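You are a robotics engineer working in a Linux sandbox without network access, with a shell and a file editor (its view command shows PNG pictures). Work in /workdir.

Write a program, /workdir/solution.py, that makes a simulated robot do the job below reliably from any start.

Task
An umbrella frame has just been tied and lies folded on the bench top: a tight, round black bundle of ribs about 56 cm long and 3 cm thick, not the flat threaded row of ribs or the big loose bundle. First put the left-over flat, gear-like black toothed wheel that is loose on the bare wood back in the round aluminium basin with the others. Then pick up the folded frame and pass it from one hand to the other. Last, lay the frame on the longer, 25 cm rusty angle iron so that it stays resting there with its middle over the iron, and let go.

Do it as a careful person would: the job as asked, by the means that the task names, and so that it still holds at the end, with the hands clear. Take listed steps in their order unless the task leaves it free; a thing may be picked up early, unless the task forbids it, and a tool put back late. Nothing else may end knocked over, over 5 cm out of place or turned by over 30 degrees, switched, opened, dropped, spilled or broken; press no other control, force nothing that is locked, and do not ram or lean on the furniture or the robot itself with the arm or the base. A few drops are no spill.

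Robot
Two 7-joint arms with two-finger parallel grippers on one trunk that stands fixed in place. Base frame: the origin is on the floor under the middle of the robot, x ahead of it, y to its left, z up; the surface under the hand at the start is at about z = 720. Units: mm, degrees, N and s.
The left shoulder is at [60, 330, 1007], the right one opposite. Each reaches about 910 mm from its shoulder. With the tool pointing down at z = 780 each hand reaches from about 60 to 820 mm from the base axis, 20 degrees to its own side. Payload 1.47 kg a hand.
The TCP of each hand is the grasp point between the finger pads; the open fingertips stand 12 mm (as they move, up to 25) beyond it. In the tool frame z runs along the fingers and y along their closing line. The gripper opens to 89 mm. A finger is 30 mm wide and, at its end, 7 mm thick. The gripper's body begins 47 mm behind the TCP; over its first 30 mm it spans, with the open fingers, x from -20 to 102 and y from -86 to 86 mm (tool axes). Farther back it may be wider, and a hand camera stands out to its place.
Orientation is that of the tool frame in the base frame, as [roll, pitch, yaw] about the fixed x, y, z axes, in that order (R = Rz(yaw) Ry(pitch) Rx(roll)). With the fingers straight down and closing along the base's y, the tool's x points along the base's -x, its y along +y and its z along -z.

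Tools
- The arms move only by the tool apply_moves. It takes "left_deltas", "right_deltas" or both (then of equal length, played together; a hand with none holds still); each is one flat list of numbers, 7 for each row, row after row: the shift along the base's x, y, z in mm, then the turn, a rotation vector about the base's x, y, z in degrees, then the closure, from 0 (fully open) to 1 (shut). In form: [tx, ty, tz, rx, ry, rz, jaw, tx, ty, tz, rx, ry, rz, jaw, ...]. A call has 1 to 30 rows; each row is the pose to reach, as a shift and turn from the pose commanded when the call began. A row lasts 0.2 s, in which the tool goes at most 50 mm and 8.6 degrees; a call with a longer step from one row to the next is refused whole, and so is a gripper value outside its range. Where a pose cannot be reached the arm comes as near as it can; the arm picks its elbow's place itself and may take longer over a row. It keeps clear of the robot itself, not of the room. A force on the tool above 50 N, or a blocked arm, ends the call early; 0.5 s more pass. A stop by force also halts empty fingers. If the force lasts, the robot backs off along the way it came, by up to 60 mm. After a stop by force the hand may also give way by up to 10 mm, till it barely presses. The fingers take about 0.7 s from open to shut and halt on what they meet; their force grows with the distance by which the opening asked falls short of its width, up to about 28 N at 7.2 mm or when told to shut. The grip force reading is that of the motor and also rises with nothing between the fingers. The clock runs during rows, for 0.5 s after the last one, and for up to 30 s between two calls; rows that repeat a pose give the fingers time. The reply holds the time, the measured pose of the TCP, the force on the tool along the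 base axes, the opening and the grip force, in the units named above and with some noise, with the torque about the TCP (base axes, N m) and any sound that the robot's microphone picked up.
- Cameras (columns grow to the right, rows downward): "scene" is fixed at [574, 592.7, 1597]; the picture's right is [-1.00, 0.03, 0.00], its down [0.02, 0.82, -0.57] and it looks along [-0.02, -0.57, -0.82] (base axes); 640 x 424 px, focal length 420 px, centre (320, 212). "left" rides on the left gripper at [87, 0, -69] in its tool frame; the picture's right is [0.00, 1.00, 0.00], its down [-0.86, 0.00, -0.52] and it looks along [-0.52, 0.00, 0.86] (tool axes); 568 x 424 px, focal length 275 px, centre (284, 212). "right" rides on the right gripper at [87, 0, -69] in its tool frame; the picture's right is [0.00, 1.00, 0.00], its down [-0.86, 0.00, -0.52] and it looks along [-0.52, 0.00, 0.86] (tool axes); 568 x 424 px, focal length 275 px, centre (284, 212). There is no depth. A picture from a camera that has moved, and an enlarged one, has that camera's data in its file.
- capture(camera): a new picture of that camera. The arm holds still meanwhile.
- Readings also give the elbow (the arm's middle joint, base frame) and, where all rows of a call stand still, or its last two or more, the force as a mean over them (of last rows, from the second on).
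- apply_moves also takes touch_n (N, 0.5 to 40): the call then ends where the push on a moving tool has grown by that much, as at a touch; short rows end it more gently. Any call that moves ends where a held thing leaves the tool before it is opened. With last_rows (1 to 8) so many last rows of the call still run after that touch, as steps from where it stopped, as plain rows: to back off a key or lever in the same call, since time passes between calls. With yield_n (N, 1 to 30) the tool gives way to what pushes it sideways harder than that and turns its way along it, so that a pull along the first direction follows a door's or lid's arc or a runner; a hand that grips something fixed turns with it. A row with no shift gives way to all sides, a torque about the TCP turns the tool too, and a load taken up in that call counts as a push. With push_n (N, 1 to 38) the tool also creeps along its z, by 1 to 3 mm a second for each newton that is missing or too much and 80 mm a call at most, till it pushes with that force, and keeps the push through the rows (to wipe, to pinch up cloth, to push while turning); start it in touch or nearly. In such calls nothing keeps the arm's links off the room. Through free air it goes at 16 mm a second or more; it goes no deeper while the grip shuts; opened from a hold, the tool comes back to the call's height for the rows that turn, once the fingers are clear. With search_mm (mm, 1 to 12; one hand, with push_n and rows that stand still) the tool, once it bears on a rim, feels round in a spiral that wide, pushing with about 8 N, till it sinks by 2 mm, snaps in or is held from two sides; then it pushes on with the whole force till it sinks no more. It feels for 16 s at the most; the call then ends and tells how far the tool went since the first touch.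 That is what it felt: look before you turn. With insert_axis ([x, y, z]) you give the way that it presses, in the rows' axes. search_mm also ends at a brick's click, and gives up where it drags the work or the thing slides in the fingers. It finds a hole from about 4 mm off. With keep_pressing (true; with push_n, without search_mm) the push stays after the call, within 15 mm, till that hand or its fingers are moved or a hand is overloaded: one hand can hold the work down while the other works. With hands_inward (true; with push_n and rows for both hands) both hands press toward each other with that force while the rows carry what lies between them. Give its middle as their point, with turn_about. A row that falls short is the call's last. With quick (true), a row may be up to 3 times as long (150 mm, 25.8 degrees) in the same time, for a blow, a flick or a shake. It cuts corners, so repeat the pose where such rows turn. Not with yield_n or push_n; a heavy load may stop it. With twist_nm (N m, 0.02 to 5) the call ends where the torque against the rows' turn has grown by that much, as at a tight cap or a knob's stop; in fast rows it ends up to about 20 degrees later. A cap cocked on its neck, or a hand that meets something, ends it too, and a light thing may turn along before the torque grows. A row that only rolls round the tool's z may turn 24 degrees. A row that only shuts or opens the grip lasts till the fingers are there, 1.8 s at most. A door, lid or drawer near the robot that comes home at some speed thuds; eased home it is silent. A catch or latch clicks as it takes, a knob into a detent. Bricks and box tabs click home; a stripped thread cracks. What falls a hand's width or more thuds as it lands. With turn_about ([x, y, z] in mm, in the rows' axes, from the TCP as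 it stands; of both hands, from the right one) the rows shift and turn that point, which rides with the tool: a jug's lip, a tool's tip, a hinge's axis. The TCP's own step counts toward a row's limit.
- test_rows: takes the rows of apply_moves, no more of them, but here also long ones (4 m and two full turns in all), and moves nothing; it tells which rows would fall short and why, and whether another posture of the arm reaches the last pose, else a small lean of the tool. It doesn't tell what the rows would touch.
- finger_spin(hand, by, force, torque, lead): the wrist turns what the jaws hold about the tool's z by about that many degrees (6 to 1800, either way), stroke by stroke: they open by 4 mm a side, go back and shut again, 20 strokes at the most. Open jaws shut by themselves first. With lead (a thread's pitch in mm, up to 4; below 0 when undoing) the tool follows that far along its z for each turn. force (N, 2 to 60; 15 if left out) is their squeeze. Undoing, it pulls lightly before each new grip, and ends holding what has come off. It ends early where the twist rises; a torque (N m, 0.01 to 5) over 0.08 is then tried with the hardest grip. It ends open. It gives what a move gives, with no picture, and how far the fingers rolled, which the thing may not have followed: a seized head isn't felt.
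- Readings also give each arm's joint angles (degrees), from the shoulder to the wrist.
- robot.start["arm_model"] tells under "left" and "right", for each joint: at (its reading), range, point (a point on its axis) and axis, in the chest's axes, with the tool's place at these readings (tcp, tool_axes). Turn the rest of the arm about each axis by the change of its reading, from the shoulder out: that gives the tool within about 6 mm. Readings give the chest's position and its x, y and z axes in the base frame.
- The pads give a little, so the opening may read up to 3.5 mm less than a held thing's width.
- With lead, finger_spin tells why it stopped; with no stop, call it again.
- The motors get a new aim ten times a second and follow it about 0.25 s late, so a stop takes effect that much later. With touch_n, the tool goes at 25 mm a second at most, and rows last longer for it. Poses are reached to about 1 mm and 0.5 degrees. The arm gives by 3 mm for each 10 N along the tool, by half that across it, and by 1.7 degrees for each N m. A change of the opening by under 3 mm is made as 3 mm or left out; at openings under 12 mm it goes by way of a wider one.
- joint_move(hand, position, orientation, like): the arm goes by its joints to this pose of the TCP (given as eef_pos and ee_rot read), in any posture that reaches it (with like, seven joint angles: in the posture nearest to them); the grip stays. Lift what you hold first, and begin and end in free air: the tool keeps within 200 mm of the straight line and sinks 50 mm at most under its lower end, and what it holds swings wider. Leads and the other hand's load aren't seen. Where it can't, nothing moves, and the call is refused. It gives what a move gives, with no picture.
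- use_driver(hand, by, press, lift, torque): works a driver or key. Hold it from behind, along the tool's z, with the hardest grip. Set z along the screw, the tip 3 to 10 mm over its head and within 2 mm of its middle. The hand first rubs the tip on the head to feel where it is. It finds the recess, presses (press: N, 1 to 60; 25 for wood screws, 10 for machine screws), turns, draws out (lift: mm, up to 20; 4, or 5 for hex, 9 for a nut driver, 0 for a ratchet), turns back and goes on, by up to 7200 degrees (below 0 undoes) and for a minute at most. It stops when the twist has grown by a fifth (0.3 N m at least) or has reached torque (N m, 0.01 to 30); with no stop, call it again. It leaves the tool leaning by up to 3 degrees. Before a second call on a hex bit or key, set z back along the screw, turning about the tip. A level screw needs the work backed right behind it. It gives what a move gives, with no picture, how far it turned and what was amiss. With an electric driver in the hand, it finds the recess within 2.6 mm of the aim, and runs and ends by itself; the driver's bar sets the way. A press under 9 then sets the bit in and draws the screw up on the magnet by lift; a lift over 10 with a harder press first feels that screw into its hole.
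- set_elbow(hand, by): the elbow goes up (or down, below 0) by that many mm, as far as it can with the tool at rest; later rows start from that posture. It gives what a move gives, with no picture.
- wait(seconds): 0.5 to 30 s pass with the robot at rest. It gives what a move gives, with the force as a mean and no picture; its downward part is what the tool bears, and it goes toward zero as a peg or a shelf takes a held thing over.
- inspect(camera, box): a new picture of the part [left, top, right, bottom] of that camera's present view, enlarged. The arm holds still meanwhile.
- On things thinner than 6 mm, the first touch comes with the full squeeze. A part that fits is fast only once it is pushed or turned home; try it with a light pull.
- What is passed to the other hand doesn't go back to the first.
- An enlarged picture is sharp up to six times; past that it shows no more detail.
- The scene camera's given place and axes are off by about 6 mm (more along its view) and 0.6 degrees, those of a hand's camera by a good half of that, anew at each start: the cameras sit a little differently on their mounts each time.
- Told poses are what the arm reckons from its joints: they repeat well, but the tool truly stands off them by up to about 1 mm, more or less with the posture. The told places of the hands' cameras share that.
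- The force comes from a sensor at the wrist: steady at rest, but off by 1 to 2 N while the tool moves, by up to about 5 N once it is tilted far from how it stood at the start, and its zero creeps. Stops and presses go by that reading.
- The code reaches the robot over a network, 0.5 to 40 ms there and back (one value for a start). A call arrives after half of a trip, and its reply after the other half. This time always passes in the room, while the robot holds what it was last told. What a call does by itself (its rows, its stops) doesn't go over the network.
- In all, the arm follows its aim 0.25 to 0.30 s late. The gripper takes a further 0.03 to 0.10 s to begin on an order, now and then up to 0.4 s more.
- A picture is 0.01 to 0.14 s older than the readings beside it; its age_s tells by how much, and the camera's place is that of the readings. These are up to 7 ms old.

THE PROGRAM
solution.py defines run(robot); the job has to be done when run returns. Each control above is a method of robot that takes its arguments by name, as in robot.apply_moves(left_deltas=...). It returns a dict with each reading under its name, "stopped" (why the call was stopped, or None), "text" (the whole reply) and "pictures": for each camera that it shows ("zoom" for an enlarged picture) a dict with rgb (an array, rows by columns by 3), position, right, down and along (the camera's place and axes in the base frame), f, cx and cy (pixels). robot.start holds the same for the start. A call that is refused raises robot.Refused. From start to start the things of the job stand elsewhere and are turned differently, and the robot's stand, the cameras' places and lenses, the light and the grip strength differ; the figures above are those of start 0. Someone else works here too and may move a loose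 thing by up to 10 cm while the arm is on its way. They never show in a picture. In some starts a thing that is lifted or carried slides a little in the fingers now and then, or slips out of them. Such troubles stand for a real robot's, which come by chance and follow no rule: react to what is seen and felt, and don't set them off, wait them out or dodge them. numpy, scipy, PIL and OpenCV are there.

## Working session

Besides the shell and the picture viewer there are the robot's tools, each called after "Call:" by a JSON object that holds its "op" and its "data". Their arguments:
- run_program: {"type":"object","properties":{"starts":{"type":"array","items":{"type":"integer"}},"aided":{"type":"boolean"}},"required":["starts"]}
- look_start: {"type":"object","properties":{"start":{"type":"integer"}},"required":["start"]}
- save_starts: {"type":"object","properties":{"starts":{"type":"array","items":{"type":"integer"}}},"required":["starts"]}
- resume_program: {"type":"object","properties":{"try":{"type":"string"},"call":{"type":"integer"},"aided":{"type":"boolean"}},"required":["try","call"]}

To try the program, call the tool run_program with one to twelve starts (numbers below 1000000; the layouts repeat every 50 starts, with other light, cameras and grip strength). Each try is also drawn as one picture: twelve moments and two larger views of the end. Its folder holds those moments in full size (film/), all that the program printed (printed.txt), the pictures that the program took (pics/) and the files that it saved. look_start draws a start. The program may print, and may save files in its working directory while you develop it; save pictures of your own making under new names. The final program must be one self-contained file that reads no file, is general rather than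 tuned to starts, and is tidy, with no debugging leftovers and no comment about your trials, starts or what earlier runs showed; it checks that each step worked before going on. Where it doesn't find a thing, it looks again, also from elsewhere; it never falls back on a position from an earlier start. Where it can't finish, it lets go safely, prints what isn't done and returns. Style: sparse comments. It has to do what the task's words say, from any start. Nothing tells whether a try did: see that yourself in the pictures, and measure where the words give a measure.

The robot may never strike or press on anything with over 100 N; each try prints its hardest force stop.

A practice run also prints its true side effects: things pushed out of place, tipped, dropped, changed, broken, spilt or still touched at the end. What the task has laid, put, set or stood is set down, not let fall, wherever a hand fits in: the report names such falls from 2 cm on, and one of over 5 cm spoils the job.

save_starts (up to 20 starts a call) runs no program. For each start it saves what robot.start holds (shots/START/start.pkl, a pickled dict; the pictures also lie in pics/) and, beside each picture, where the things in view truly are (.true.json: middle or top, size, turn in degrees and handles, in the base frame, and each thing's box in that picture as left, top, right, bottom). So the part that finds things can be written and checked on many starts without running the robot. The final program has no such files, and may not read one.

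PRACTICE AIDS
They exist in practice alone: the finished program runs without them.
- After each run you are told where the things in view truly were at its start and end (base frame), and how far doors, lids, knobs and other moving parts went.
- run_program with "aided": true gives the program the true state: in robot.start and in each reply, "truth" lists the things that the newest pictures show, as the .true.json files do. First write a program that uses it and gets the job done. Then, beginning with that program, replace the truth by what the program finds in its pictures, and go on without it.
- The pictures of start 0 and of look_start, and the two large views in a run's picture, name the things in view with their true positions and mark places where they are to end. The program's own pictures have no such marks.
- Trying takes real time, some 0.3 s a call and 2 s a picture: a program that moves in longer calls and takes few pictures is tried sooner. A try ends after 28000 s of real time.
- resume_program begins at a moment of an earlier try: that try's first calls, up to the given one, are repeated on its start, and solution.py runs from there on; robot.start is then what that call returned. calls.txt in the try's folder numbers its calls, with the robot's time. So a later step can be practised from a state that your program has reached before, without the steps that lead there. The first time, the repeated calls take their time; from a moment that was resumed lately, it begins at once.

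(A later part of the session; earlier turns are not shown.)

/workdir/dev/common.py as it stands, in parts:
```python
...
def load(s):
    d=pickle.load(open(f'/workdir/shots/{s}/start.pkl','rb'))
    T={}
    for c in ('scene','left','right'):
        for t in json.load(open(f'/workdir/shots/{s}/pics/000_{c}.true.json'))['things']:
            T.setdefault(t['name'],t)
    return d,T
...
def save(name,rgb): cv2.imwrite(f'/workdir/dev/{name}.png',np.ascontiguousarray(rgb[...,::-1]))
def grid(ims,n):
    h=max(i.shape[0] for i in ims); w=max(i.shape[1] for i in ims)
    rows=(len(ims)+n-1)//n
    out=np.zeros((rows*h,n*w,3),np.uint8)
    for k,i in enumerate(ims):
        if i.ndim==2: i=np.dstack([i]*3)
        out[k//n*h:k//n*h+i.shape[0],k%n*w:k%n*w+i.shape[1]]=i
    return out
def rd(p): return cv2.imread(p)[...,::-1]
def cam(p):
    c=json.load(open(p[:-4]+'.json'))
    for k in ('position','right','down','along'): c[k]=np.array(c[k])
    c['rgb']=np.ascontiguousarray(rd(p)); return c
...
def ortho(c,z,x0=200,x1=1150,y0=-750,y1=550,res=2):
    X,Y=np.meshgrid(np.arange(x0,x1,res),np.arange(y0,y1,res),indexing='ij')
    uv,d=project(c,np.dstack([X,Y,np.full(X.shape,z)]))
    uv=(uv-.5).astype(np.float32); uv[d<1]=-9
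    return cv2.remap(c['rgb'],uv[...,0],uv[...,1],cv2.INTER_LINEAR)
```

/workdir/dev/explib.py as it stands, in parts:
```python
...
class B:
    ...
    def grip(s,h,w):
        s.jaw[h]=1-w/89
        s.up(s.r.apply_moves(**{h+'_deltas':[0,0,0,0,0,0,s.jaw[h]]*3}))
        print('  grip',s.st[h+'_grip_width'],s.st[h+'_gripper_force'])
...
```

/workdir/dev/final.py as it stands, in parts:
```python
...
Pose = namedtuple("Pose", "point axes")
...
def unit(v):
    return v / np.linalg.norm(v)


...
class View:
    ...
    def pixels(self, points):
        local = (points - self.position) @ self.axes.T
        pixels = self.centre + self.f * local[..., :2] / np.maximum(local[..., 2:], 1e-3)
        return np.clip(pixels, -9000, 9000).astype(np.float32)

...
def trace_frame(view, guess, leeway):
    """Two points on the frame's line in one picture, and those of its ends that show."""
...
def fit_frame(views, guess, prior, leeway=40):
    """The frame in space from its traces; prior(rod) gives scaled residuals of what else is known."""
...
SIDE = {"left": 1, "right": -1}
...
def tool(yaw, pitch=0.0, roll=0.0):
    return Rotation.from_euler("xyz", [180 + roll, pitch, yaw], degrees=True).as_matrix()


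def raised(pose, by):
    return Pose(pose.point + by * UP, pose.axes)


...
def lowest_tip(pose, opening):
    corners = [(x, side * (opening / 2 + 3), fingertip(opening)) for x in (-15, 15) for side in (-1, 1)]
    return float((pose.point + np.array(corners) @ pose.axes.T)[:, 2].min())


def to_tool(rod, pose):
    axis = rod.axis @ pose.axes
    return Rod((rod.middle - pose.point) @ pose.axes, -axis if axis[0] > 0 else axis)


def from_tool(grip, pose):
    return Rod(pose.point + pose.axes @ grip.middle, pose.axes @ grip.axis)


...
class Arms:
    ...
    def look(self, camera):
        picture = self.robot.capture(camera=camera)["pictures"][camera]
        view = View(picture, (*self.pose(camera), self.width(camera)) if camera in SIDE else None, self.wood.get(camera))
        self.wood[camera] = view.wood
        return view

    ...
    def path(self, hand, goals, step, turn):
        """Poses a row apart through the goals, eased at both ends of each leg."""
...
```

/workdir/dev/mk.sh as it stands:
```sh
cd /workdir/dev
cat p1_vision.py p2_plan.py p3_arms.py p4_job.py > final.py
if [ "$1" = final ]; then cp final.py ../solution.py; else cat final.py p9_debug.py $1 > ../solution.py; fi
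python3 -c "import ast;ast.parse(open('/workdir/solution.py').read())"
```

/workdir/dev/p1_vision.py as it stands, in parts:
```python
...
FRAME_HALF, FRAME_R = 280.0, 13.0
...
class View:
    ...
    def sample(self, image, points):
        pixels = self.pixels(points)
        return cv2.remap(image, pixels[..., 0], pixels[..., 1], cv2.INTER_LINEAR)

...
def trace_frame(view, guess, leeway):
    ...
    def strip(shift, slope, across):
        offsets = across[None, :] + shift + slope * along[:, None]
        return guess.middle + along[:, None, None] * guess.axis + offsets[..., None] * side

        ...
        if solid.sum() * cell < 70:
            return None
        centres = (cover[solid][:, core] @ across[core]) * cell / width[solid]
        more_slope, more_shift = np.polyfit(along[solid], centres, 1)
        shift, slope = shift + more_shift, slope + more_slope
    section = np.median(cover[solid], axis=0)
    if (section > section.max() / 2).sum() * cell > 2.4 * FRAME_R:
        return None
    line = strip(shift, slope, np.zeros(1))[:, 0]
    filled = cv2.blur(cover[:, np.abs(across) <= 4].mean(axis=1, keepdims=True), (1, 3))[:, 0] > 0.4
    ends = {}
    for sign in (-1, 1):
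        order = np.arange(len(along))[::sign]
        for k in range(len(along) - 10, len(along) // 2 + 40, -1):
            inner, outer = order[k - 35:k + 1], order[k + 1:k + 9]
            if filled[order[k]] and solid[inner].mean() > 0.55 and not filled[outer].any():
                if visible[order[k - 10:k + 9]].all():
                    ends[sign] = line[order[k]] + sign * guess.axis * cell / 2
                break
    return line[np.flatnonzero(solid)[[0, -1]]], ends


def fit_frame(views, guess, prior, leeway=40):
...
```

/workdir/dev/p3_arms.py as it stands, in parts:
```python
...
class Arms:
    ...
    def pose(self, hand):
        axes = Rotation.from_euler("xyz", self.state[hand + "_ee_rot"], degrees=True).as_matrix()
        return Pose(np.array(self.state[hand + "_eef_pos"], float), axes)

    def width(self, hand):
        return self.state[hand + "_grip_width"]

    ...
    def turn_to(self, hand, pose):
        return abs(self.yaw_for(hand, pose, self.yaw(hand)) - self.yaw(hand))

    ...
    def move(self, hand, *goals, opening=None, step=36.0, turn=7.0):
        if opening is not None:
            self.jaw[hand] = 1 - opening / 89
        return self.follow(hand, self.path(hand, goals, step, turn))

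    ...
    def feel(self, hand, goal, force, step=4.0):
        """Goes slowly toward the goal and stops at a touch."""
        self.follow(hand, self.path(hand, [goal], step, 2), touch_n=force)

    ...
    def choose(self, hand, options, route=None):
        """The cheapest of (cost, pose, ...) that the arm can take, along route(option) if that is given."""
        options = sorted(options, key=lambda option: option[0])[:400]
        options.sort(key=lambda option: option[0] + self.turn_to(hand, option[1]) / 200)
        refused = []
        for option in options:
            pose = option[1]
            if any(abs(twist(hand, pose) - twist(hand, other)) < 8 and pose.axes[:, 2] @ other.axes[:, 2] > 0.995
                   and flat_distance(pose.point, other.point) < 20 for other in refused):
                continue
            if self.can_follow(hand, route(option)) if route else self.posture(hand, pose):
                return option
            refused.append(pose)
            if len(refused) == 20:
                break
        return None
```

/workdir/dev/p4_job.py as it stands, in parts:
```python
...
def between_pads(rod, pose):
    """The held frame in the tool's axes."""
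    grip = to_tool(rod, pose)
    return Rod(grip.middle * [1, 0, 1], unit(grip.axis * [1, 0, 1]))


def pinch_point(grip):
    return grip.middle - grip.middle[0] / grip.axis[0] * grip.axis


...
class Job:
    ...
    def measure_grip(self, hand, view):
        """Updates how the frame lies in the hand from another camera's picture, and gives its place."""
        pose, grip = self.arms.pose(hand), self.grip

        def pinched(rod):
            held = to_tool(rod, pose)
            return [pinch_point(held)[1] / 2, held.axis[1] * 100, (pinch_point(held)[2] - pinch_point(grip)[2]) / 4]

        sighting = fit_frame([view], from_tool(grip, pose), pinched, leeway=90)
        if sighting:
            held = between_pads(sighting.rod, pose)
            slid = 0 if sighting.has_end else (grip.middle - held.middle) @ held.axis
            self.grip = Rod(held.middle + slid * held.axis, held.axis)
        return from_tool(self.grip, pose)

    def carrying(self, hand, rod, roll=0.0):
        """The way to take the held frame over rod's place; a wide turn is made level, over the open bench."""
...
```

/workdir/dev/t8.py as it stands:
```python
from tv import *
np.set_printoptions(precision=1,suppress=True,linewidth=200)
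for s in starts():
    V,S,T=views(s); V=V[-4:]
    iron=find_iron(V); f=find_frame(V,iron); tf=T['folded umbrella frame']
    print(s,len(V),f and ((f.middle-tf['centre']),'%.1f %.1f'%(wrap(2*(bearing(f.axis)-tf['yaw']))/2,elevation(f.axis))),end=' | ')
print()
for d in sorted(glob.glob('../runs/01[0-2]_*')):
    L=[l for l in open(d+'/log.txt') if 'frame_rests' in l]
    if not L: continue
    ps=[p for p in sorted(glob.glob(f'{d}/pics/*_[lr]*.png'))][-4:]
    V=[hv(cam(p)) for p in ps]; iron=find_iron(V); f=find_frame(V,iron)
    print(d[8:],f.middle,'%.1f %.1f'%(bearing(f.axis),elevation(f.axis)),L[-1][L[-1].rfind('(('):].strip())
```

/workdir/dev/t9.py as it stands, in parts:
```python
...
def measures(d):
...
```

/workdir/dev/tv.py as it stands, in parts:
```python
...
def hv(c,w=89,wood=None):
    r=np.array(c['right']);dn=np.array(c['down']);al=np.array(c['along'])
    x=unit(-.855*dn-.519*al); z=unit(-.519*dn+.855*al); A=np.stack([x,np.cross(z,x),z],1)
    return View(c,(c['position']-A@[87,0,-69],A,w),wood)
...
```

View /workdir/dev/g0.png

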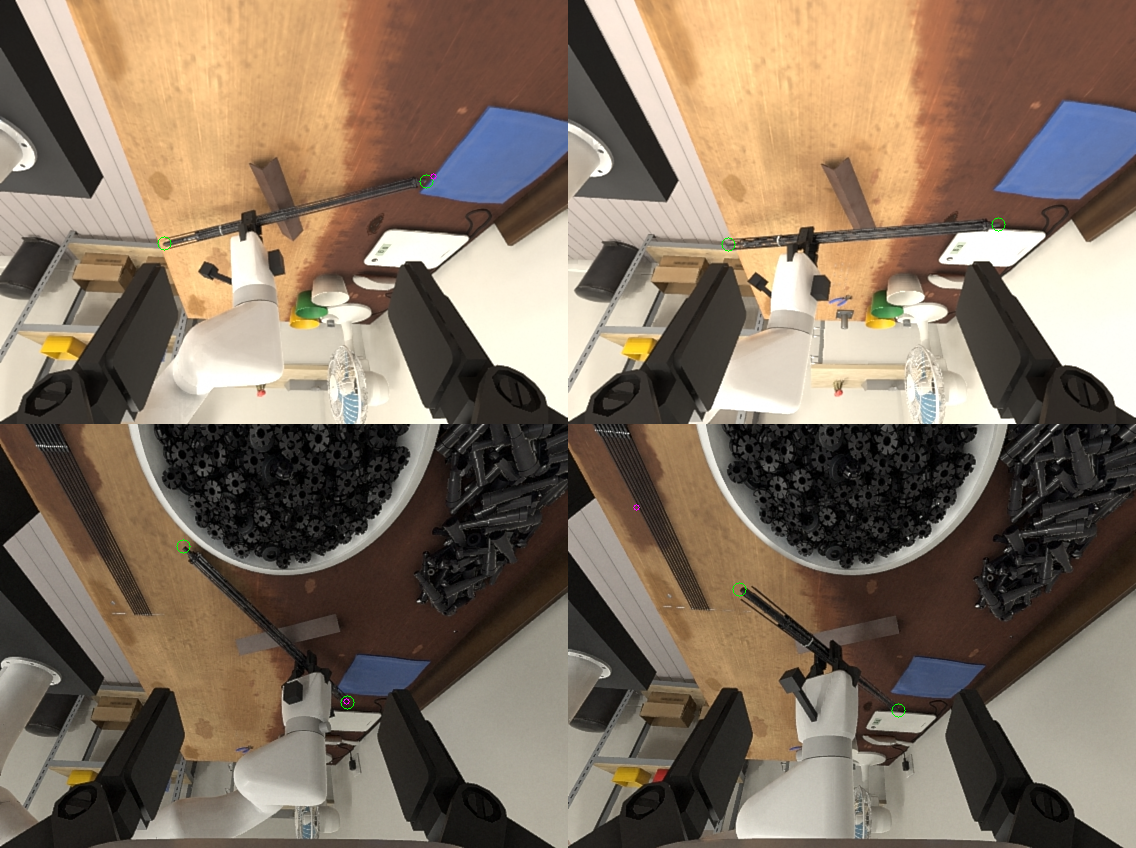

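```bash
cd /workdir/dev; cat > t10.py <<'E'
from t9 import *
errs=[]
for d in sorted(glob.glob('../runs/0[1-9]*_*')):
    d=os.path.basename(d)
    if not os.path.exists(f'../runs/{d}/log.txt') or 'capture' not in open(f'../runs/{d}/calls.txt').read(): continue
    out=[]
    try:
      for n,p,true,got in measures(d):
        v=hv(cam(p)); tr=trace_frame(v,true,40)
        if not tr: out.append(f'#{n} none'); continue
        es=[]
        for s,e in tr[1].items():
            err=(e-true.middle)@true.axis*s-280; sin=np.linalg.norm(np.cross(true.axis,unit(e-v.position)))
            es.append('%+d:%.0f(%.1f)'%(s,err,sin)); errs.append((err,sin))
        out.append(f'#{n} '+(' '.join(es) or '-'))
    except StopIteration: pass
    if out and len(sys.argv)>1: print(d,' | '.join(out))
e=np.array(errs); print(len(e),'mean',e[:,0].mean(),'sd',e[:,0].std(),'perp sd',(e[:,0]*e[:,1]).std(),np.sort(e[:,0].round()))
E
python3 t10.py v
```

```text
012_start0 #45 +1:-1(1.0) | #57 -1:-7(0.7) +1:-1(1.0) | #60 -1:-9(0.7) +1:-1(1.0)
012_start2 #44 -1:5(0.5) +1:-3(1.0) | #57 -1:1(0.8) | #60 -1:3(0.8) +1:15(1.0)
012_start25 #44 -1:7(0.5) +1:-3(1.0) | #57 +1:1(1.0) | #60 -
012_start8 #44 +1:-5(1.0) | #56 - | #59 +1:-1(1.0)
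012_start9 #48 -1:7(0.6) +1:-9(1.0) | #60 - | #63 -1:-7(0.7)
016_start1 #64 -1:3(0.6) +1:5(1.0) | #76 -1:-71(0.4) +1:17(0.9) | #79 +1:13(0.8) | #85 -1:-193(0.7) +1:-7(0.9) | #88 -1:-191(0.6) +1:-9(0.9)
016_start10 #43 -1:-123(0.6) +1:-5(1.0) | #56 -1:-5(1.0) | #59 -1:-5(1.0)
016_start22 #44 -1:-13(0.6) +1:5(1.0) | #58 -1:-3(0.9) | #61 -1:-7(1.0)
016_start3 #44 -1:-135(0.6) +1:-1(1.0) | #57 +1:-1(0.9) | #60 +1:15(0.9) | #66 - | #69 -1:1(0.8) +1:-1(1.0) | #75 - | #78 -1:3(0.8) +1:-1(1.0)
016_start5 #44 +1:-3(1.0) | #57 -1:9(0.9) | #60 -1:11(0.9)
016_start6 #44 +1:-1(1.0) | #56 -1:-151(0.6) +1:1(0.9) | #59 -1:-147(0.6) +1:1(0.9)
016_start7 #44 +1:7(1.0) | #56 +1:-3(1.0) | #59 -1:-7(0.6) | #67 -1:127(1.0) | #70 -1:1(0.8) +1:-19(0.4) | #95 -1:1(0.9) +1:-13(0.5) | #98 -1:-1(0.9) +1:-13(0.5)
016_start8 #44 +1:-5(1.0) | #56 +1:1(0.9) | #59 +1:123(1.0) | #65 +1:-1(0.9) | #68 +1:-1(1.0)
66 mean -12.121212121212118 sd 52.36830962591992 perp sd 36.79867407672672 [-193. -191. -151. -147. -135. -123.  -71.  -19.  -13.  -13.  -13.   -9.   -9.   -9.   -7.   -7.   -7.   -7.   -7.   -5.   -5.   -5.   -5.   -5.   -3.   -3.   -3.   -3.   -3.   -1.   -1.   -1.   -1.
   -1.   -1.   -1.   -1.   -1.   -1.   -1.   -1.    1.    1.    1.    1.    1.    1.    1.    1.    3.    3.    3.    5.    5.    5.    7.    7.    7.    9.   11.   13.   15.   15.   17.  123.  127.]
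```

```bash
cd /workdir/dev; python3 - <<'E'
p=open('p1_vision.py').read()
old=p[p.index("    line = strip(shift, slope, np.zeros(1))[:, 0]"):p.index("    return line[np.flatnonzero(solid)[[0, -1]]], ends")]
new='''    line = strip(shift, slope, np.zeros(1))[:, 0]
    filled = cv2.blur(cover[:, np.abs(across) <= 4].mean(axis=1, keepdims=True), (1, 3))[:, 0] > 0.4
    on_wood = visible & (view.sample(view.tone, strip(shift, slope, across[core])).min(axis=1) > -0.35)
    fits = np.convolve(visible * np.where(filled, 1.0, -1.0), np.ones(len(rows)), "same") - np.abs(along) / 50
    ends = {}
    for sign in (-1, 1):
        beyond = sign * (along - along[np.argmax(fits)]) - FRAME_HALF
        for k in np.flatnonzero((np.abs(beyond) <= 20) & (np.abs(along) < along[-10]))[::-sign]:
            inner, outer = k - sign * np.arange(36), k + sign * np.arange(1, 9)
            if filled[k] and solid[inner].mean() > 0.55 and not filled[outer].any():
                if on_wood[k - 9:k + 9].all():
                    ends[sign] = line[k] + sign * guess.axis * cell / 2
                break
'''
open('p1_vision.py','w').write(p.replace(old,new))
E
python3 t10.py v; python3 t8.py
```

```text
012_start0 #45 +1:-1(1.0) | #57 +1:-1(1.0) | #60 -1:-9(0.7) +1:-1(1.0)
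012_start2 #44 -1:5(0.5) +1:-3(1.0) | #57 -1:1(0.8) | #60 -1:3(0.8) +1:15(1.0)
012_start25 #44 -1:7(0.5) +1:-3(1.0) | #57 +1:1(1.0) | #60 -
012_start8 #44 +1:-5(1.0) | #56 +1:-1(1.0) | #59 +1:-1(1.0)
012_start9 #48 -1:7(0.6) +1:-9(1.0) | #60 - | #63 -1:-7(0.7)
016_start1 #64 -1:3(0.6) +1:5(1.0) | #76 +1:17(0.9) | #79 +1:13(0.8) | #85 +1:-7(0.9) | #88 +1:-9(0.9)
016_start10 #43 +1:-5(1.0) | #56 -1:-5(1.0) | #59 -1:-5(1.0)
016_start22 #44 -1:-13(0.6) +1:5(1.0) | #58 -1:-3(0.9) | #61 -1:-7(1.0)
016_start3 #44 +1:-1(1.0) | #57 - | #60 - | #66 - | #69 -1:1(0.8) | #75 - | #78 -1:3(0.8)
016_start5 #44 +1:-3(1.0) | #57 - | #60 -1:11(0.9)
016_start6 #44 +1:-1(1.0) | #56 +1:1(0.9) | #59 +1:1(0.9)
016_start7 #44 +1:7(1.0) | #56 +1:-3(1.0) | #59 -1:-7(0.6) | #67 -1:-1(0.9) | #70 -1:1(0.8) +1:-19(0.4) | #95 -1:1(0.9) +1:-13(0.5) | #98 -1:-1(0.9)
016_start8 #44 +1:-5(1.0) | #56 +1:1(0.9) | #59 +1:3(0.9) | #65 +1:-1(0.9) | #68 +1:-1(1.0)
53 mean -0.7358490566037693 sd 6.673379793178889 perp sd 5.217194542454296 [-19. -13. -13.  -9.  -9.  -9.  -7.  -7.  -7.  -7.  -5.  -5.  -5.  -5.  -5.  -3.  -3.  -3.  -3.  -3.  -1.  -1.  -1.  -1.  -1.  -1.  -1.  -1.  -1.  -1.  -1.   1.   1.   1.   1.   1.   1.   1.   1.
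   3.   3.   3.   3.   5.   5.   5.   7.   7.   7.  11.  13.  15.  17.]
0 4 (array([ 3.4,  2.6, -0. ]), '-0.3 0.0') | 1 2 (array([ 4.5, -0.8,  0.6]), '0.0 0.0') | 2 4 (array([ 1.8, -1.8, -0.2]), '-0.0 -0.0') | 3 2 (array([-0. , -0.4,  0.6]), '0.2 0.0') | 4 4 (array([-0.6,  3.1,  0.3]), '-0.1 0.0') | 5 4 (array([ 1.9,  1.9, -0.3]), '-0.1 -0.0') | 6 4 (array([-3.5,  0.6, -0.2]), '-0.0 0.0') | 7 2 (array([-1.4, -0.2,  0.5]), '0.0 -0.0') | 8 4 (array([ 2.8, -3.6, -0.6]), '0.2 0.0') | 9 4 (array([ 2.4, -0.6, -0.5]), '0.6 -0.0') | 10 2 (array([1.6, 3.2, 0.4]), '0.1 -0.0') | 11 2 (array([-1.1,  1. , -0.1]), '-0.3 -0.0') | 12 4 (array([ 0.8, -1.7, -0.2]), '0.1 -0.0') | 13 4 (array([-2.2,  1.6, -0.1]), '-0.3 0.0') | 14 2 (array([ 1.2, -2.3,  0.3]), '0.2 0.0') | 15 4 (array([-0.7, -1.7, -0.1]), '-0.0 0.0') | 16 2 (array([0.3, 0.3, 1.3]), '-0.1 -0.1') | 17 2 (array([-0.3, -1.8,  0.4]), '-0.2 -0.0') | 18 2 (array([ 5.6, -1. ,  0.2]), '0.5 -0.0') | 19 4 (array([ 0.4,  2.7, -0.1]), '-0.0 0.0') | 20 2 (array([ 0.1, -1.5, -0.2]), '-0.3 -0.0') | 21 2 (array([ 3.2, -0.8,  0. ]), '0.0 0.0') | 22 2 None | 23 2 (array([ 0.3, -1. , -0.3]), '-0.0 0.0') | 24 2 (array([-0.1,  3.6,  0.9]), '-0.2 0.0') | 25 4 (array([ 1.2, -3.3, -0.1]), '-0.1 0.0') | 26 2 (array([ 2.9, -3. ,  0.5]), '0.2 -0.0') | 27 2 (array([ 3.2, -1.7,  0.4]), '-0.0 -0.0') | 28 2 (array([ 2.4,  3.8, -0. ]), '0.2 -0.0') | 29 2 (array([ 0.8,  1.4, -0.6]), '0.3 0.0') | 
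012_start0 [ 676.  -266.2  758.6] 46.9 5.2 ((672.00 -268.00 761.00) -133.00 6 (719.00 803.00)))
012_start2 [ 708.7 -233.6  758.4] 38.4 5.3 ((706.00 -233.00 760.00) -141.00 6 (719.00 802.00)))
012_start25 [652.4 -63.2 760.6] 151.8 -5.7 ((652.00 -60.00 760.00) -28.00 6 (719.00 802.00)))
012_start8 [ 637.7 -205.   761.2] 126.2 -5.7 ((634.00 -204.00 760.00) -54.00 6 (719.00 802.00)))
012_start9 [ 604.5 -124.   758.1] 65.3 5.2 ((601.00 -123.00 760.00) -115.00 7 (719.00 802.00)))
```

```bash
cd /workdir/dev; cat > t11.py <<'E'
from t9 import *
ims=[]
for a in sys.argv[1:]:
    d,n0,s=a.split(':'); s=int(s)
    for n,p,true,got in measures(d):
        if n!=int(n0): continue
        c=cam(p); v=hv(c); tr=trace_frame(v,true,40)
        e=v.pixels(true.middle+280*s*true.axis); x,y=(e-[40,30]).astype(int)
        im=cv2.warpAffine(c['rgb'],np.float32([[6,0,-6*x],[0,6,-6*y]]),(480,360),flags=cv2.INTER_CUBIC)
        im=(255*(im/255.)**.6).astype(np.uint8)
        cv2.circle(im,tuple(((e-[x,y])*6).astype(int).tolist()),5,(0,255,0),1)
        if s in tr[1]: cv2.circle(im,tuple(((v.pixels(tr[1][s])-[x,y])*6).astype(int).tolist()),4,(255,0,255),1)
        ims.append(im)
save('g0',grid(ims,3))
E
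python3 t11.py 016_start1:76:1 016_start1:79:1 012_start2:60:1 016_start5:60:-1 012_start9:48:1 016_start1:88:1
```

```text
(no output)
```

View /workdir/dev/g0.png

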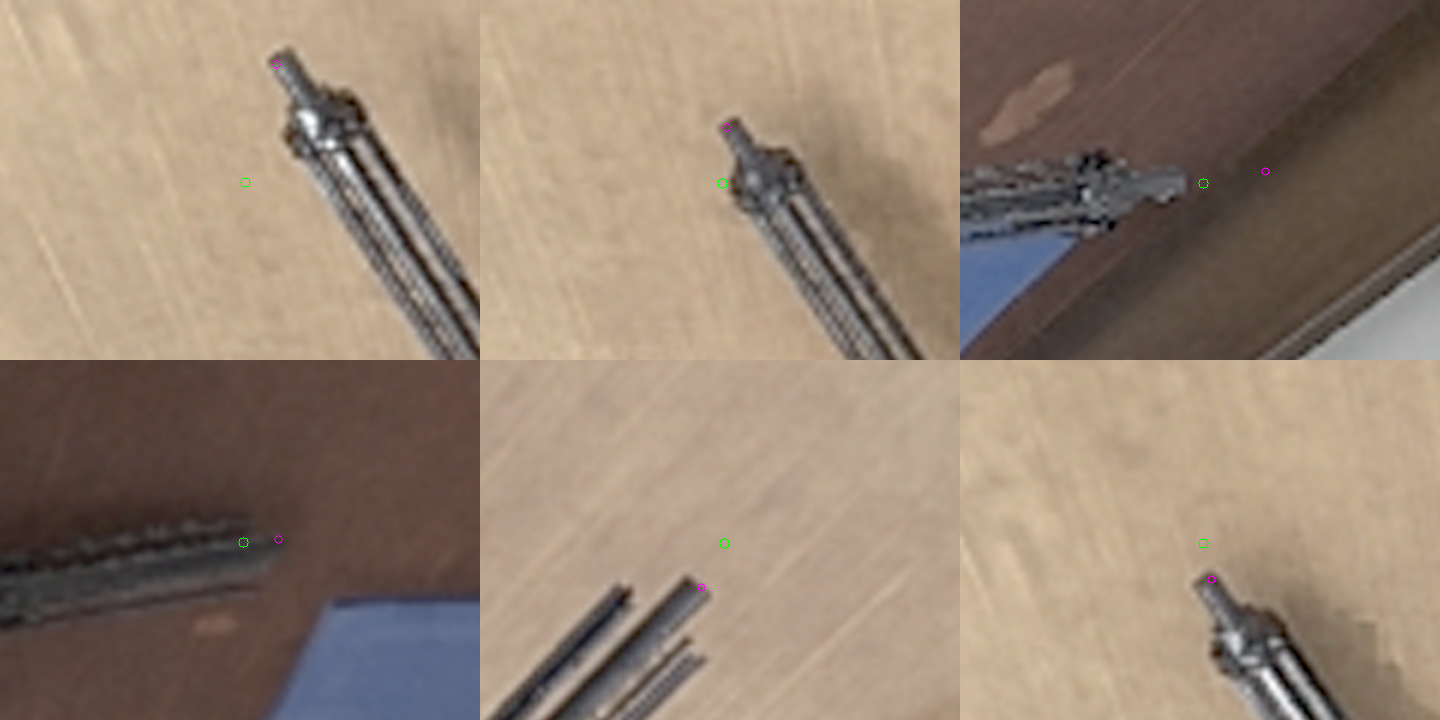

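```bash
cd /workdir/dev; cat > t12.py <<'E'
from tv import *
import json
np.set_printoptions(precision=0,suppress=True,linewidth=200)
ims=[]
for s in (8,3,5,22,7,6):
    d=f'../runs/016_start{s}'
    _,T=load(s); b=np.array(T['aluminium basin']['centre'])
    ps=sorted(glob.glob(d+'/pics/*_left.png'))
    cs=[cam(p) for p in ps[1:]]
    cs=[c for c in cs if np.linalg.norm(c['position'][:2]-b[:2])<420 and c['position'][2]>1000][:4]
    zs=np.arange(735,805,2.)
    cost=[]
    for z in zs:
        O=[ortho(c,z,b[0]-150,b[0]+150,b[1]-150,b[1]+150,1.5).astype(np.float32).mean(2) for c in cs]
        O=[np.log(o+8) for o in O]; O=[o-cv2.GaussianBlur(o,(0,0),6) for o in O]
        tot=0
        for i in range(len(O)):
            for j in range(i):
                if np.linalg.norm(cs[i]['position']-cs[j]['position'])<80: continue
                g=lambda m:cv2.GaussianBlur(m,(0,0),8)
                tot=tot+g(O[i]*O[j])/np.sqrt(g(O[i]**2)*g(O[j]**2)+1e-6)
        cost.append(tot)
    cost=np.array(cost); H=zs[cost.argmax(0)]
    r=np.hypot(*(np.mgrid[:200,:200]*1.5-150))
    print(s,len(cs),[ (a,zs[cost[:,(r>=a)&(r<a+20)].mean(1).argmax()]) for a in range(0,140,20)])
    ims.append(cv2.resize(cv2.applyColorMap(((H-745)*5).clip(0,255).astype(np.uint8),cv2.COLORMAP_JET)[...,::-1],(300,300)))
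save('g0',grid(ims,3))
E
python3 t12.py | sed 's/np.float64//g'
```

```text
8 4 [(0, (801.0)), (20, (803.0)), (40, (773.0)), (60, (777.0)), (80, (777.0)), (100, (769.0)), (120, (769.0))]
3 4 [(0, (775.0)), (20, (775.0)), (40, (775.0)), (60, (775.0)), (80, (775.0)), (100, (777.0)), (120, (777.0))]
5 4 [(0, (779.0)), (20, (779.0)), (40, (779.0)), (60, (781.0)), (80, (781.0)), (100, (781.0)), (120, (781.0))]
22 4 [(0, (775.0)), (20, (775.0)), (40, (775.0)), (60, (775.0)), (80, (777.0)), (100, (777.0)), (120, (777.0))]
7 4 [(0, (771.0)), (20, (769.0)), (40, (769.0)), (60, (769.0)), (80, (771.0)), (100, (771.0)), (120, (771.0))]
6 4 [(0, (773.0)), (20, (773.0)), (40, (773.0)), (60, (773.0)), (80, (775.0)), (100, (775.0)), (120, (775.0))]
```

View /workdir/runs/016_start10/film.png

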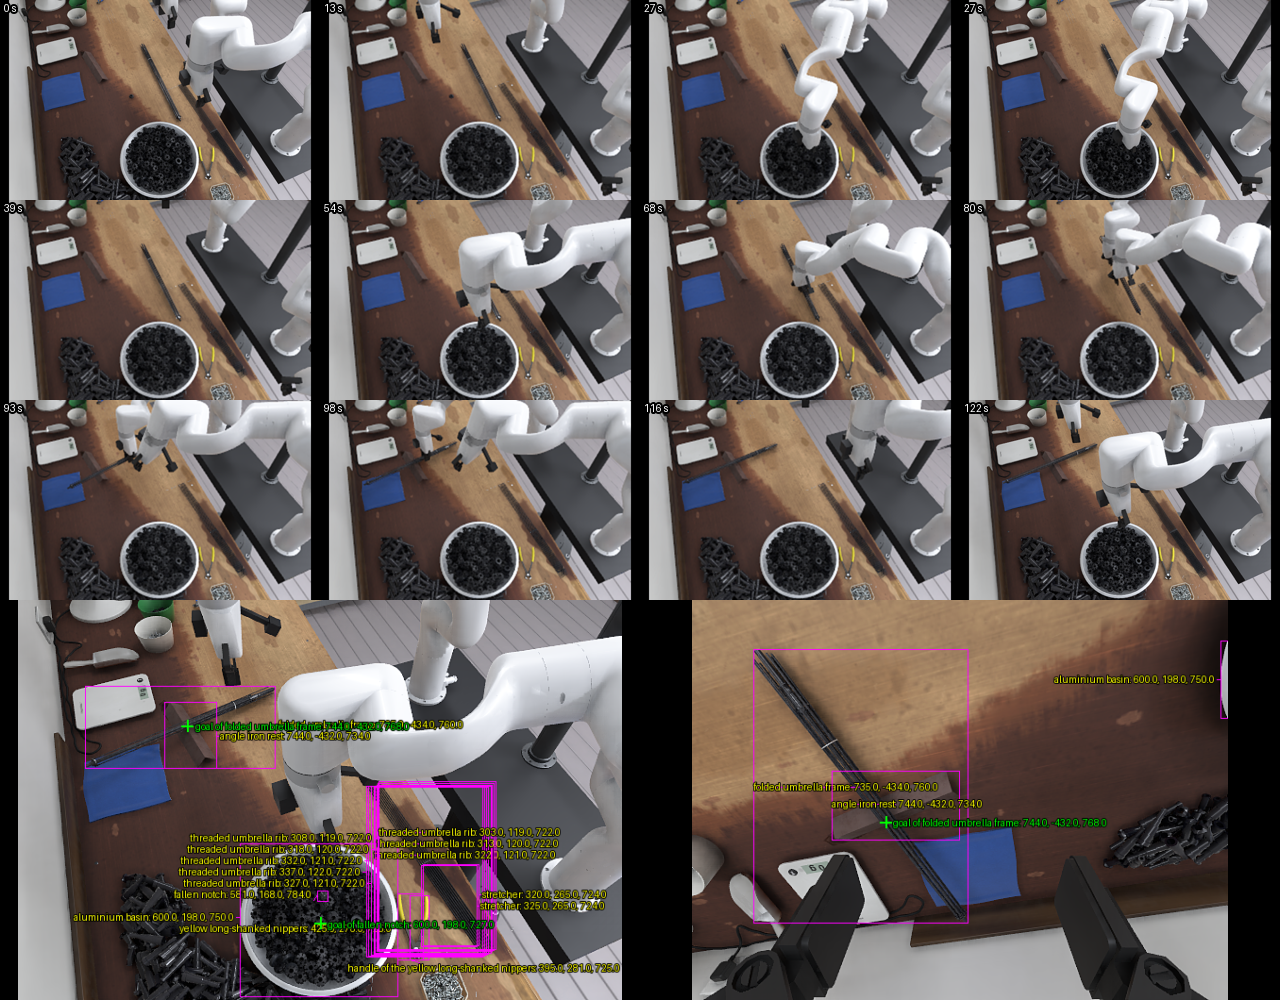

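```bash
cd /workdir/dev; python3 - <<'E'
p=open('p4_job.py').read()
old=p[p.index("        def pinched(rod):"):p.index("        return from_tool(self.grip, pose)\n\n    def carrying")]
new='''        def pinched(rod):
            held = to_tool(rod, pose)
            pinch = pinch_point(held)
            return [pinch[1] / 2, held.axis[1] * 100, (pinch[2] - pinch_point(grip)[2]) / 4,
                    (held.middle - grip.middle) @ grip.axis / 7]

        sighting = fit_frame([view], from_tool(grip, pose), pinched, leeway=90)
        if sighting:
            self.grip = between_pads(sighting.rod, pose)
'''
open('p4_job.py','w').write(p.replace(old,new))
p=open('p3_arms.py').read()
p=p.replace("self.turn_to(hand, option[1]) / 200)","self.turn_to(hand, option[1]) / (90 if route else 200))")
open('p3_arms.py','w').write(p)
E
cat > e_press.py <<'E'
FLOOR, FORCE, STEP = 764, 1.2, 1.2
def _run(robot):
    arms = Arms(robot)
    h = min(SIDE, key=arms.width); arms.jaw[h] = 1
    p0 = arms.pose(h); w = arms.width(h); out = []
    def at(p, tip): return raised(p, tip - lowest_tip(p, w))
    for dx in (0, -35, 35, -70):
        for dy in (0, -35, 35, -70, 70):
            p = Pose(p0.point + [dx, dy, 0], p0.axes)
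            arms.move(h, at(p, 800), at(p, 790), step=15)
            f0 = robot.wait(seconds=0.5)[h + '_wrist_force'][2]
            arms.feel(h, at(p, FLOOR), FORCE, step=STEP)
            f1 = robot.wait(seconds=0.5)[h + '_wrist_force'][2]
            out.append('%.0f/%.1f' % (lowest_tip(arms.pose(h), w), f1 - f0))
            arms.move(h, at(p, 800), step=10)
    print(' '.join(out), arms.width(h))
E
sh mk.sh e_press.py; grep -n "" ../runs/016_start8/calls.txt | sed -n 17,22p
```

```text
17:17 22.9 s test_rows
18:18 27.0 s apply_moves
19:19 27.0 s capture
20:20 27.0 s capture
21:21 32.0 s apply_moves
22:22 33.3 s apply_moves
```

Call:
{"op": "resume_program", "data": {"try": "012_start8", "call": 20, "aided": true}}

```text
start 8: the program ran to its end; ended at 221 s after 100 calls; force stops 0; side effects: spilled 6 ml or g; fallen notch0 is still touched; something was spilt; picture: runs/017_start8/film.png
truly, at the start (base frame, mm): fallen notch middle [822.0, 105.0, 726.0], turned -81.0 degrees; aluminium basin middle [650.0, 298.0, 750.0], turned -90.0 degrees; folded umbrella frame middle [490.0, -120.0, 733.0], turned -90.0 degrees; angle iron rest middle [642.0, -208.0, 734.0], turned 36.0 degrees; threaded umbrella rib middle [387.0, 222.0, 722.0], turned 95.0 degrees; threaded umbrella rib middle [382.0, 221.0, 722.0], turned 95.0 degrees; threaded umbrella rib middle [377.0, 221.0, 722.0], turned 95.0 degrees; threaded umbrella rib middle [372.0, 221.0, 722.0], turned 95.0 degrees; threaded umbrella rib middle [368.0, 220.0, 722.0], turned 95.0 degrees; threaded umbrella rib middle [363.0, 220.0, 722.0], turned 95.0 degrees; threaded umbrella rib middle [358.0, 219.0, 722.0], turned 95.0 degrees; threaded umbrella rib middle [353.0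, 219.0, 722.0], turned 95.0 degrees; stretcher middle [375.0, 365.0, 724.0], turned to -0.0 degrees (shut 0.0, open 165.0); yellow long-shanked nippers middle [475.0, 376.0, 725.0], turned -107.0 degrees; stretcher middle [370.0, 365.0, 724.0], turned to -0.0 degrees (shut 0.0, open 165.0); stretcher middle [365.0, 365.0, 724.0], turned to -0.0 degrees (shut 0.0, open 165.0)
truly, at the end (base frame, mm): fallen notch middle [572.0, 359.0, 801.0], turned -62.0 degrees; aluminium basin middle [650.0, 298.0, 750.0], turned -90.0 degrees; folded umbrella frame middle [490.0, -120.0, 733.0], turned -90.0 degrees; angle iron rest middle [642.0, -208.0, 734.0], turned 36.0 degrees; yellow long-shanked nippers middle [475.0, 376.0, 725.0], turned -107.0 degrees; handle of the yellow long-shanked nippers middle [445.0, 381.0, 725.0], turned to 15.0 degrees (shut 0.0, open 15.0); clear rivet box middle [474.0, 514.0, 732.0], turned -98.0 degrees; stretcher middle [375.0, 365.0, 724.0], turned to -0.0 degrees (shut 0.0, open 165.0); stretcher middle [370.0, 365.0, 724.0], turned to -0.0 degrees (shut 0.0, open 165.0); stretcher middle [365.0, 365.0, 724.0], turned to -0.0 degrees (shut 0.0, open 165.0); stretcher middle [360.0, 364.0, 724.0], turned to -0.0 degrees (shut 0.0, open 165.0); stretcher middle [355.0, 364.0, 724.0], turned to -0.0 degrees (shut 0.0, open 165.0); stretcher middle [350.0, 363.0, 724.0], turned to -0.0 degrees (shut 0.0, open 165.0); stretcher middle [346.0, 363.0, 724.0], turned to -0.0 degrees (shut 0.0, open 165.0); stretcher middle [341.0, 363.0, 724.0], turned to -0.0 degrees (shut 0.0, open 165.0); threaded umbrella rib middle [387.0, 222.0, 722.0], turned 95.0 degrees
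truly, parts that move: stretcher turns from 0 (shut) to 165 (open) degrees: -0 at the start, -0 to -0 on the way, -0 at the end; stretcher turns from 0 (shut) to 165 (open) degrees: -0 at the start, -0 to -0 on the way, -0 at the end; stretcher turns from 0 (shut) to 165 (open) degrees: -0 at the start, -0 to -0 on the way, -0 at the end; handle of the yellow long-shanked nippers turns from 0 (shut) to 15 (open) degrees: 15 at the start, 15 to 15 on the way, 15 at the end; stretcher turns from 0 (shut) to 165 (open) degrees: -0 at the start, -0 to -0 on the way, -0 at the end; stretcher turns from 0 (shut) to 165 (open) degrees: -0 at the start, -0 to -0 on the way, -0 at the end; stretcher turns from 0 (shut) to 165 (open) degrees: -0 at the start, -0 to -0 on the way, -0 at the end; stretcher turns from 0 (shut) to 165 (open) degrees: -0 at the start, -0 to -0 on the way, -0 at the end
768/0.7 770/0.4 773/0.6 772/0.8 774/1.0 779/0.5 773/0.5 768/0.5 778/0.6 773/0.7 771/0.8 777/0.7 772/0.7 775/0.7 776/0.6 773/0.3 770/0.6 772/0.5 776/0.5 772/0.6 23.6
```

```bash
cd /workdir/dev; tail -2 ../runs/017_start8/calls.txt; ls ../runs/017_start8/film; python3 - <<'E'
from common import *
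fs=sorted(glob.glob('../runs/017_start8/film/*.png'))
a,b=rd(fs[0]),rd(fs[-1]); print(a.shape)
d=np.abs(cv2.GaussianBlur(a.astype(np.float32),(0,0),1)-cv2.GaussianBlur(b.astype(np.float32),(0,0),1)).max(2)
save('g0',grid([b,(d*4).clip(0,255).astype(np.uint8)],2))
E
```

```text
119 219.5 s wait
120 220.9 s apply_moves
00_28s.png
01_36s.png
02_55s.png
03_65s.png
04_76s.png
05_95s.png
06_109s.png
07_132s.png
08_150s.png
09_169s.png
10_200s.png
11_221s.png
(400, 640, 3)
```

View /workdir/dev/g0.png

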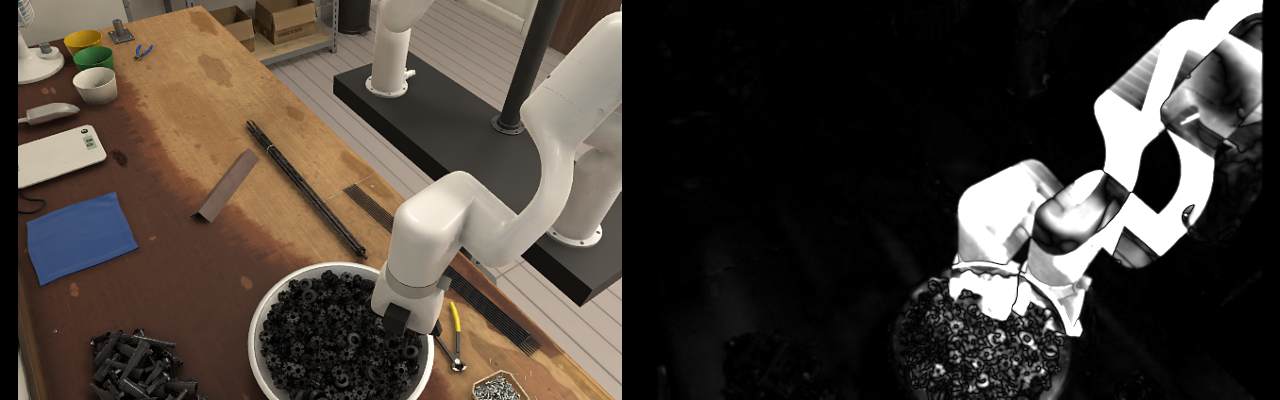

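```bash
cd /workdir/dev; cat > e_look.py <<'E'
def _run(robot):
    arms = Arms(robot)
    h = 'left'; arms.jaw[h] = 1
    p = arms.pose(h)
    for z in (830, 900):
        arms.move(h, Pose(np.array([p.point[0]-10, p.point[1]-5, z]), p.axes), step=10)
        arms.look(h)
    arms.move(h, Pose(np.array([600, 298, 1000.]), tool(-150, -20)))
    arms.look(h)
    arms.move(h, Pose(np.array([500, 298, 1150.]), tool(-150, -20)))
    arms.look(h); arms.look('scene')
E
sh mk.sh e_look.py
```

```text
(no output)
```

Call:
{"op": "resume_program", "data": {"try": "012_start8", "call": 20, "aided": true}}

```text
start 8: the program ran to its end; ended at 29 s after 2 calls; force stops 0; side effects: fallen notch0 is still touched; picture: runs/018_start8/film.png
truly, at the start (base frame, mm): fallen notch middle [822.0, 105.0, 726.0], turned -81.0 degrees; aluminium basin middle [650.0, 298.0, 750.0], turned -90.0 degrees; folded umbrella frame middle [490.0, -120.0, 733.0], turned -90.0 degrees; angle iron rest middle [642.0, -208.0, 734.0], turned 36.0 degrees; threaded umbrella rib middle [387.0, 222.0, 722.0], turned 95.0 degrees; threaded umbrella rib middle [382.0, 221.0, 722.0], turned 95.0 degrees; threaded umbrella rib middle [377.0, 221.0, 722.0], turned 95.0 degrees; threaded umbrella rib middle [372.0, 221.0, 722.0], turned 95.0 degrees; threaded umbrella rib middle [368.0, 220.0, 722.0], turned 95.0 degrees; threaded umbrella rib middle [363.0, 220.0, 722.0], turned 95.0 degrees; threaded umbrella rib middle [358.0, 219.0, 722.0], turned 95.0 degrees; threaded umbrella rib middle [353.0, 219.0, 722.0], turned 95.0 degrees; stretcher middle [375.0, 365.0, 724.0], turned to -0.0 degrees (shut 0.0, open 165.0); yellow long-shanked nippers middle [475.0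, 376.0, 725.0], turned -107.0 degrees; stretcher middle [370.0, 365.0, 724.0], turned to -0.0 degrees (shut 0.0, open 165.0); stretcher middle [365.0, 365.0, 724.0], turned to -0.0 degrees (shut 0.0, open 165.0)
truly, at the end (base frame, mm): fallen notch middle [633.0, 284.0, 807.0], turned -62.0 degrees; aluminium basin middle [650.0, 298.0, 750.0], turned -90.0 degrees; folded umbrella frame middle [490.0, -120.0, 733.0], turned -90.0 degrees; angle iron rest middle [642.0, -208.0, 734.0], turned 36.0 degrees; yellow long-shanked nippers middle [475.0, 376.0, 725.0], turned -107.0 degrees; handle of the yellow long-shanked nippers middle [445.0, 381.0, 725.0], turned to 15.0 degrees (shut 0.0, open 15.0); threaded umbrella rib middle [387.0, 222.0, 722.0], turned 95.0 degrees; threaded umbrella rib middle [382.0, 221.0, 722.0], turned 95.0 degrees; threaded umbrella rib middle [377.0, 221.0, 722.0], turned 95.0 degrees; stretcher middle [375.0, 365.0, 724.0], turned to -0.0 degrees (shut 0.0, open 165.0); threaded umbrella rib middle [372.0, 221.0, 722.0], turned 95.0 degrees; clear rivet box middle [474.0, 514.0, 732.0], turned -98.0 degrees; stretcher middle [370.0, 365.0, 724.0], turned to -0.0 degrees (shut 0.0, open 165.0); threaded umbrella rib middle [368.0, 220.0, 722.0], turned 95.0 degrees; stretcher middle [365.0, 365.0, 724.0], turned to -0.0 degrees (shut 0.0, open 165.0); threaded umbrella rib middle [363.0, 220.0, 722.0], turned 95.0 degrees
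truly, parts that move: stretcher turns from 0 (shut) to 165 (open) degrees: -0 at the start, -0 to -0 on the way, -0 at the end; stretcher turns from 0 (shut) to 165 (open) degrees: -0 at the start, -0 to -0 on the way, -0 at the end; stretcher turns from 0 (shut) to 165 (open) degrees: -0 at the start, -0 to -0 on the way, -0 at the end; handle of the yellow long-shanked nippers turns from 0 (shut) to 15 (open) degrees: 15 at the start, 15 to 15 on the way, 15 at the end
    result = _quantile(arr,
                       quantiles=q,
    ...<2 lines>...
                       out=out,
                       weights=wgt)
    slices_having_nans = np.isnan(arr[-1, ...])
                                  ~~~^^^^^^^^^
IndexError: index -1 is out of bounds for axis 0 with size 0

END across 160.5 along -71.2 z 733 skew -36 tilt 0 wheel r 22 z 807
```

Call:
{"op": "resume_program", "data": {"try": "012_start8", "call": 21, "aided": true}}

```text
start 8: the program ran to its end; ended at 34 s after 2 calls; force stops 0; side effects: spilled 3 ml or g; fallen notch0 is still touched; something was spilt; picture: runs/019_start8/film.png
truly, at the start (base frame, mm): fallen notch middle [822.0, 105.0, 726.0], turned -81.0 degrees; aluminium basin middle [650.0, 298.0, 750.0], turned -90.0 degrees; folded umbrella frame middle [490.0, -120.0, 733.0], turned -90.0 degrees; angle iron rest middle [642.0, -208.0, 734.0], turned 36.0 degrees; threaded umbrella rib middle [387.0, 222.0, 722.0], turned 95.0 degrees; threaded umbrella rib middle [382.0, 221.0, 722.0], turned 95.0 degrees; threaded umbrella rib middle [377.0, 221.0, 722.0], turned 95.0 degrees; threaded umbrella rib middle [372.0, 221.0, 722.0], turned 95.0 degrees; threaded umbrella rib middle [368.0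, 220.0, 722.0], turned 95.0 degrees; threaded umbrella rib middle [363.0, 220.0, 722.0], turned 95.0 degrees; threaded umbrella rib middle [358.0, 219.0, 722.0], turned 95.0 degrees; threaded umbrella rib middle [353.0, 219.0, 722.0], turned 95.0 degrees; stretcher middle [375.0, 365.0, 724.0], turned to -0.0 degrees (shut 0.0, open 165.0); yellow long-shanked nippers middle [475.0, 376.0, 725.0], turned -107.0 degrees; stretcher middle [370.0, 365.0, 724.0], turned to -0.0 degrees (shut 0.0, open 165.0); stretcher middle [365.0, 365.0, 724.0], turned to -0.0 degrees (shut 0.0, open 165.0)
truly, at the end (base frame, mm): fallen notch middle [633.0, 284.0, 806.0], turned -62.0 degrees; aluminium basin middle [650.0, 298.0, 750.0], turned -90.0 degrees; folded umbrella frame middle [490.0, -120.0, 733.0], turned -90.0 degrees; angle iron rest middle [642.0, -208.0, 734.0], turned 36.0 degrees; yellow long-shanked nippers middle [475.0, 376.0, 725.0], turned -107.0 degrees; handle of the yellow long-shanked nippers middle [445.0, 381.0, 725.0], turned to 15.0 degrees (shut 0.0, open 15.0); threaded umbrella rib middle [387.0, 222.0, 722.0], turned 95.0 degrees; threaded umbrella rib middle [382.0, 221.0, 722.0], turned 95.0 degrees; threaded umbrella rib middle [377.0, 221.0, 722.0], turned 95.0 degrees; stretcher middle [375.0, 365.0, 724.0], turned to -0.0 degrees (shut 0.0, open 165.0); threaded umbrella rib middle [372.0, 221.0, 722.0], turned 95.0 degrees; clear rivet box middle [474.0, 514.0, 732.0], turned -98.0 degrees; stretcher middle [370.0, 365.0, 724.0], turned to -0.0 degrees (shut 0.0, open 165.0); threaded umbrella rib middle [368.0, 220.0, 722.0], turned 95.0 degrees; stretcher middle [365.0, 365.0, 724.0], turned to -0.0 degrees (shut 0.0, open 165.0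); threaded umbrella rib middle [363.0, 220.0, 722.0], turned 95.0 degrees
truly, parts that move: stretcher turns from 0 (shut) to 165 (open) degrees: -0 at the start, -0 to -0 on the way, -0 at the end; stretcher turns from 0 (shut) to 165 (open) degrees: -0 at the start, -0 to -0 on the way, -0 at the end; stretcher turns from 0 (shut) to 165 (open) degrees: -0 at the start, -0 to -0 on the way, -0 at the end; handle of the yellow long-shanked nippers turns from 0 (shut) to 15 (open) degrees: 15 at the start, 15 to 15 on the way, 15 at the end
    result = _quantile(arr,
                       quantiles=q,
    ...<2 lines>...
                       out=out,
                       weights=wgt)
    slices_having_nans = np.isnan(arr[-1, ...])
                                  ~~~^^^^^^^^^
IndexError: index -1 is out of bounds for axis 0 with size 0

END across 160.5 along -71.2 z 733 skew -36 tilt 0 wheel r 22 z 806
```

```bash
cd /workdir/dev; sed -i "s/arms.look(\([^)]*\))/robot.capture(camera=\1)/g" e_look.py; sh mk.sh e_look.py; grep capture e_look.py
```

```text
        robot.capture(camera=h)
    robot.capture(camera=h)
    robot.capture(camera=h); robot.capture(camera='scene')
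```

Call:
{"op": "resume_program", "data": {"try": "012_start8", "call": 20, "aided": true}}

```text
start 8: the program ran to its end; ended at 35 s after 9 calls; force stops 0; side effects: fallen notch0 is still touched; picture: runs/020_start8/film.png
truly, at the start (base frame, mm): fallen notch middle [822.0, 105.0, 726.0], turned -81.0 degrees; aluminium basin middle [650.0, 298.0, 750.0], turned -90.0 degrees; folded umbrella frame middle [490.0, -120.0, 733.0], turned -90.0 degrees; angle iron rest middle [642.0, -208.0, 734.0], turned 36.0 degrees; threaded umbrella rib middle [387.0, 222.0, 722.0], turned 95.0 degrees; threaded umbrella rib middle [382.0, 221.0, 722.0], turned 95.0 degrees; threaded umbrella rib middle [377.0, 221.0, 722.0], turned 95.0 degrees; threaded umbrella rib middle [372.0, 221.0, 722.0], turned 95.0 degrees; threaded umbrella rib middle [368.0, 220.0, 722.0], turned 95.0 degrees; threaded umbrella rib middle [363.0, 220.0, 722.0], turned 95.0 degrees; threaded umbrella rib middle [358.0, 219.0, 722.0], turned 95.0 degrees; threaded umbrella rib middle [353.0, 219.0, 722.0], turned 95.0 degrees; stretcher middle [375.0, 365.0, 724.0], turned to -0.0 degrees (shut 0.0, open 165.0); yellow long-shanked nippers middle [475.0, 376.0, 725.0], turned -107.0 degrees; stretcher middle [370.0, 365.0, 724.0], turned to -0.0 degrees (shut 0.0, open 165.0); stretcher middle [365.0, 365.0, 724.0], turned to -0.0 degrees (shut 0.0, open 165.0)
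truly, at the end (base frame, mm): fallen notch middle [488.0, 292.0, 1129.0], turned -62.0 degrees; aluminium basin middle [650.0, 298.0, 750.0], turned -90.0 degrees; folded umbrella frame middle [490.0, -120.0, 733.0], turned -90.0 degrees; angle iron rest middle [642.0, -208.0, 734.0], turned 36.0 degrees; yellow long-shanked nippers middle [475.0, 376.0, 725.0], turned -107.0 degrees; handle of the yellow long-shanked nippers middle [445.0, 381.0, 725.0], turned to 15.0 degrees (shut 0.0, open 15.0); stretcher middle [375.0, 365.0, 724.0], turned to -0.0 degrees (shut 0.0, open 165.0); threaded umbrella rib middle [387.0, 222.0, 722.0], turned 95.0 degrees; stretcher middle [370.0, 365.0, 724.0], turned to -0.0 degrees (shut 0.0, open 165.0)
truly, parts that move: stretcher turns from 0 (shut) to 165 (open) degrees: -0 at the start, -0 to -0 on the way, -0 at the end; stretcher turns from 0 (shut) to 165 (open) degrees: -0 at the start, -0 to -0 on the way, -0 at the end; stretcher turns from 0 (shut) to 165 (open) degrees: -0 at the start, -0 to -0 on the way, -0 at the end; handle of the yellow long-shanked nippers turns from 0 (shut) to 15 (open) degrees: 15 at the start, 15 to 15 on the way, 15 at the end; stretcher turns from 0 (shut) to 165 (open) degrees: -0 at the start, -0 to -0 on the way, -0 at the end
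END across 160.5 along -71.2 z 733 skew -36 tilt 0 wheel r 162 z 1129
```

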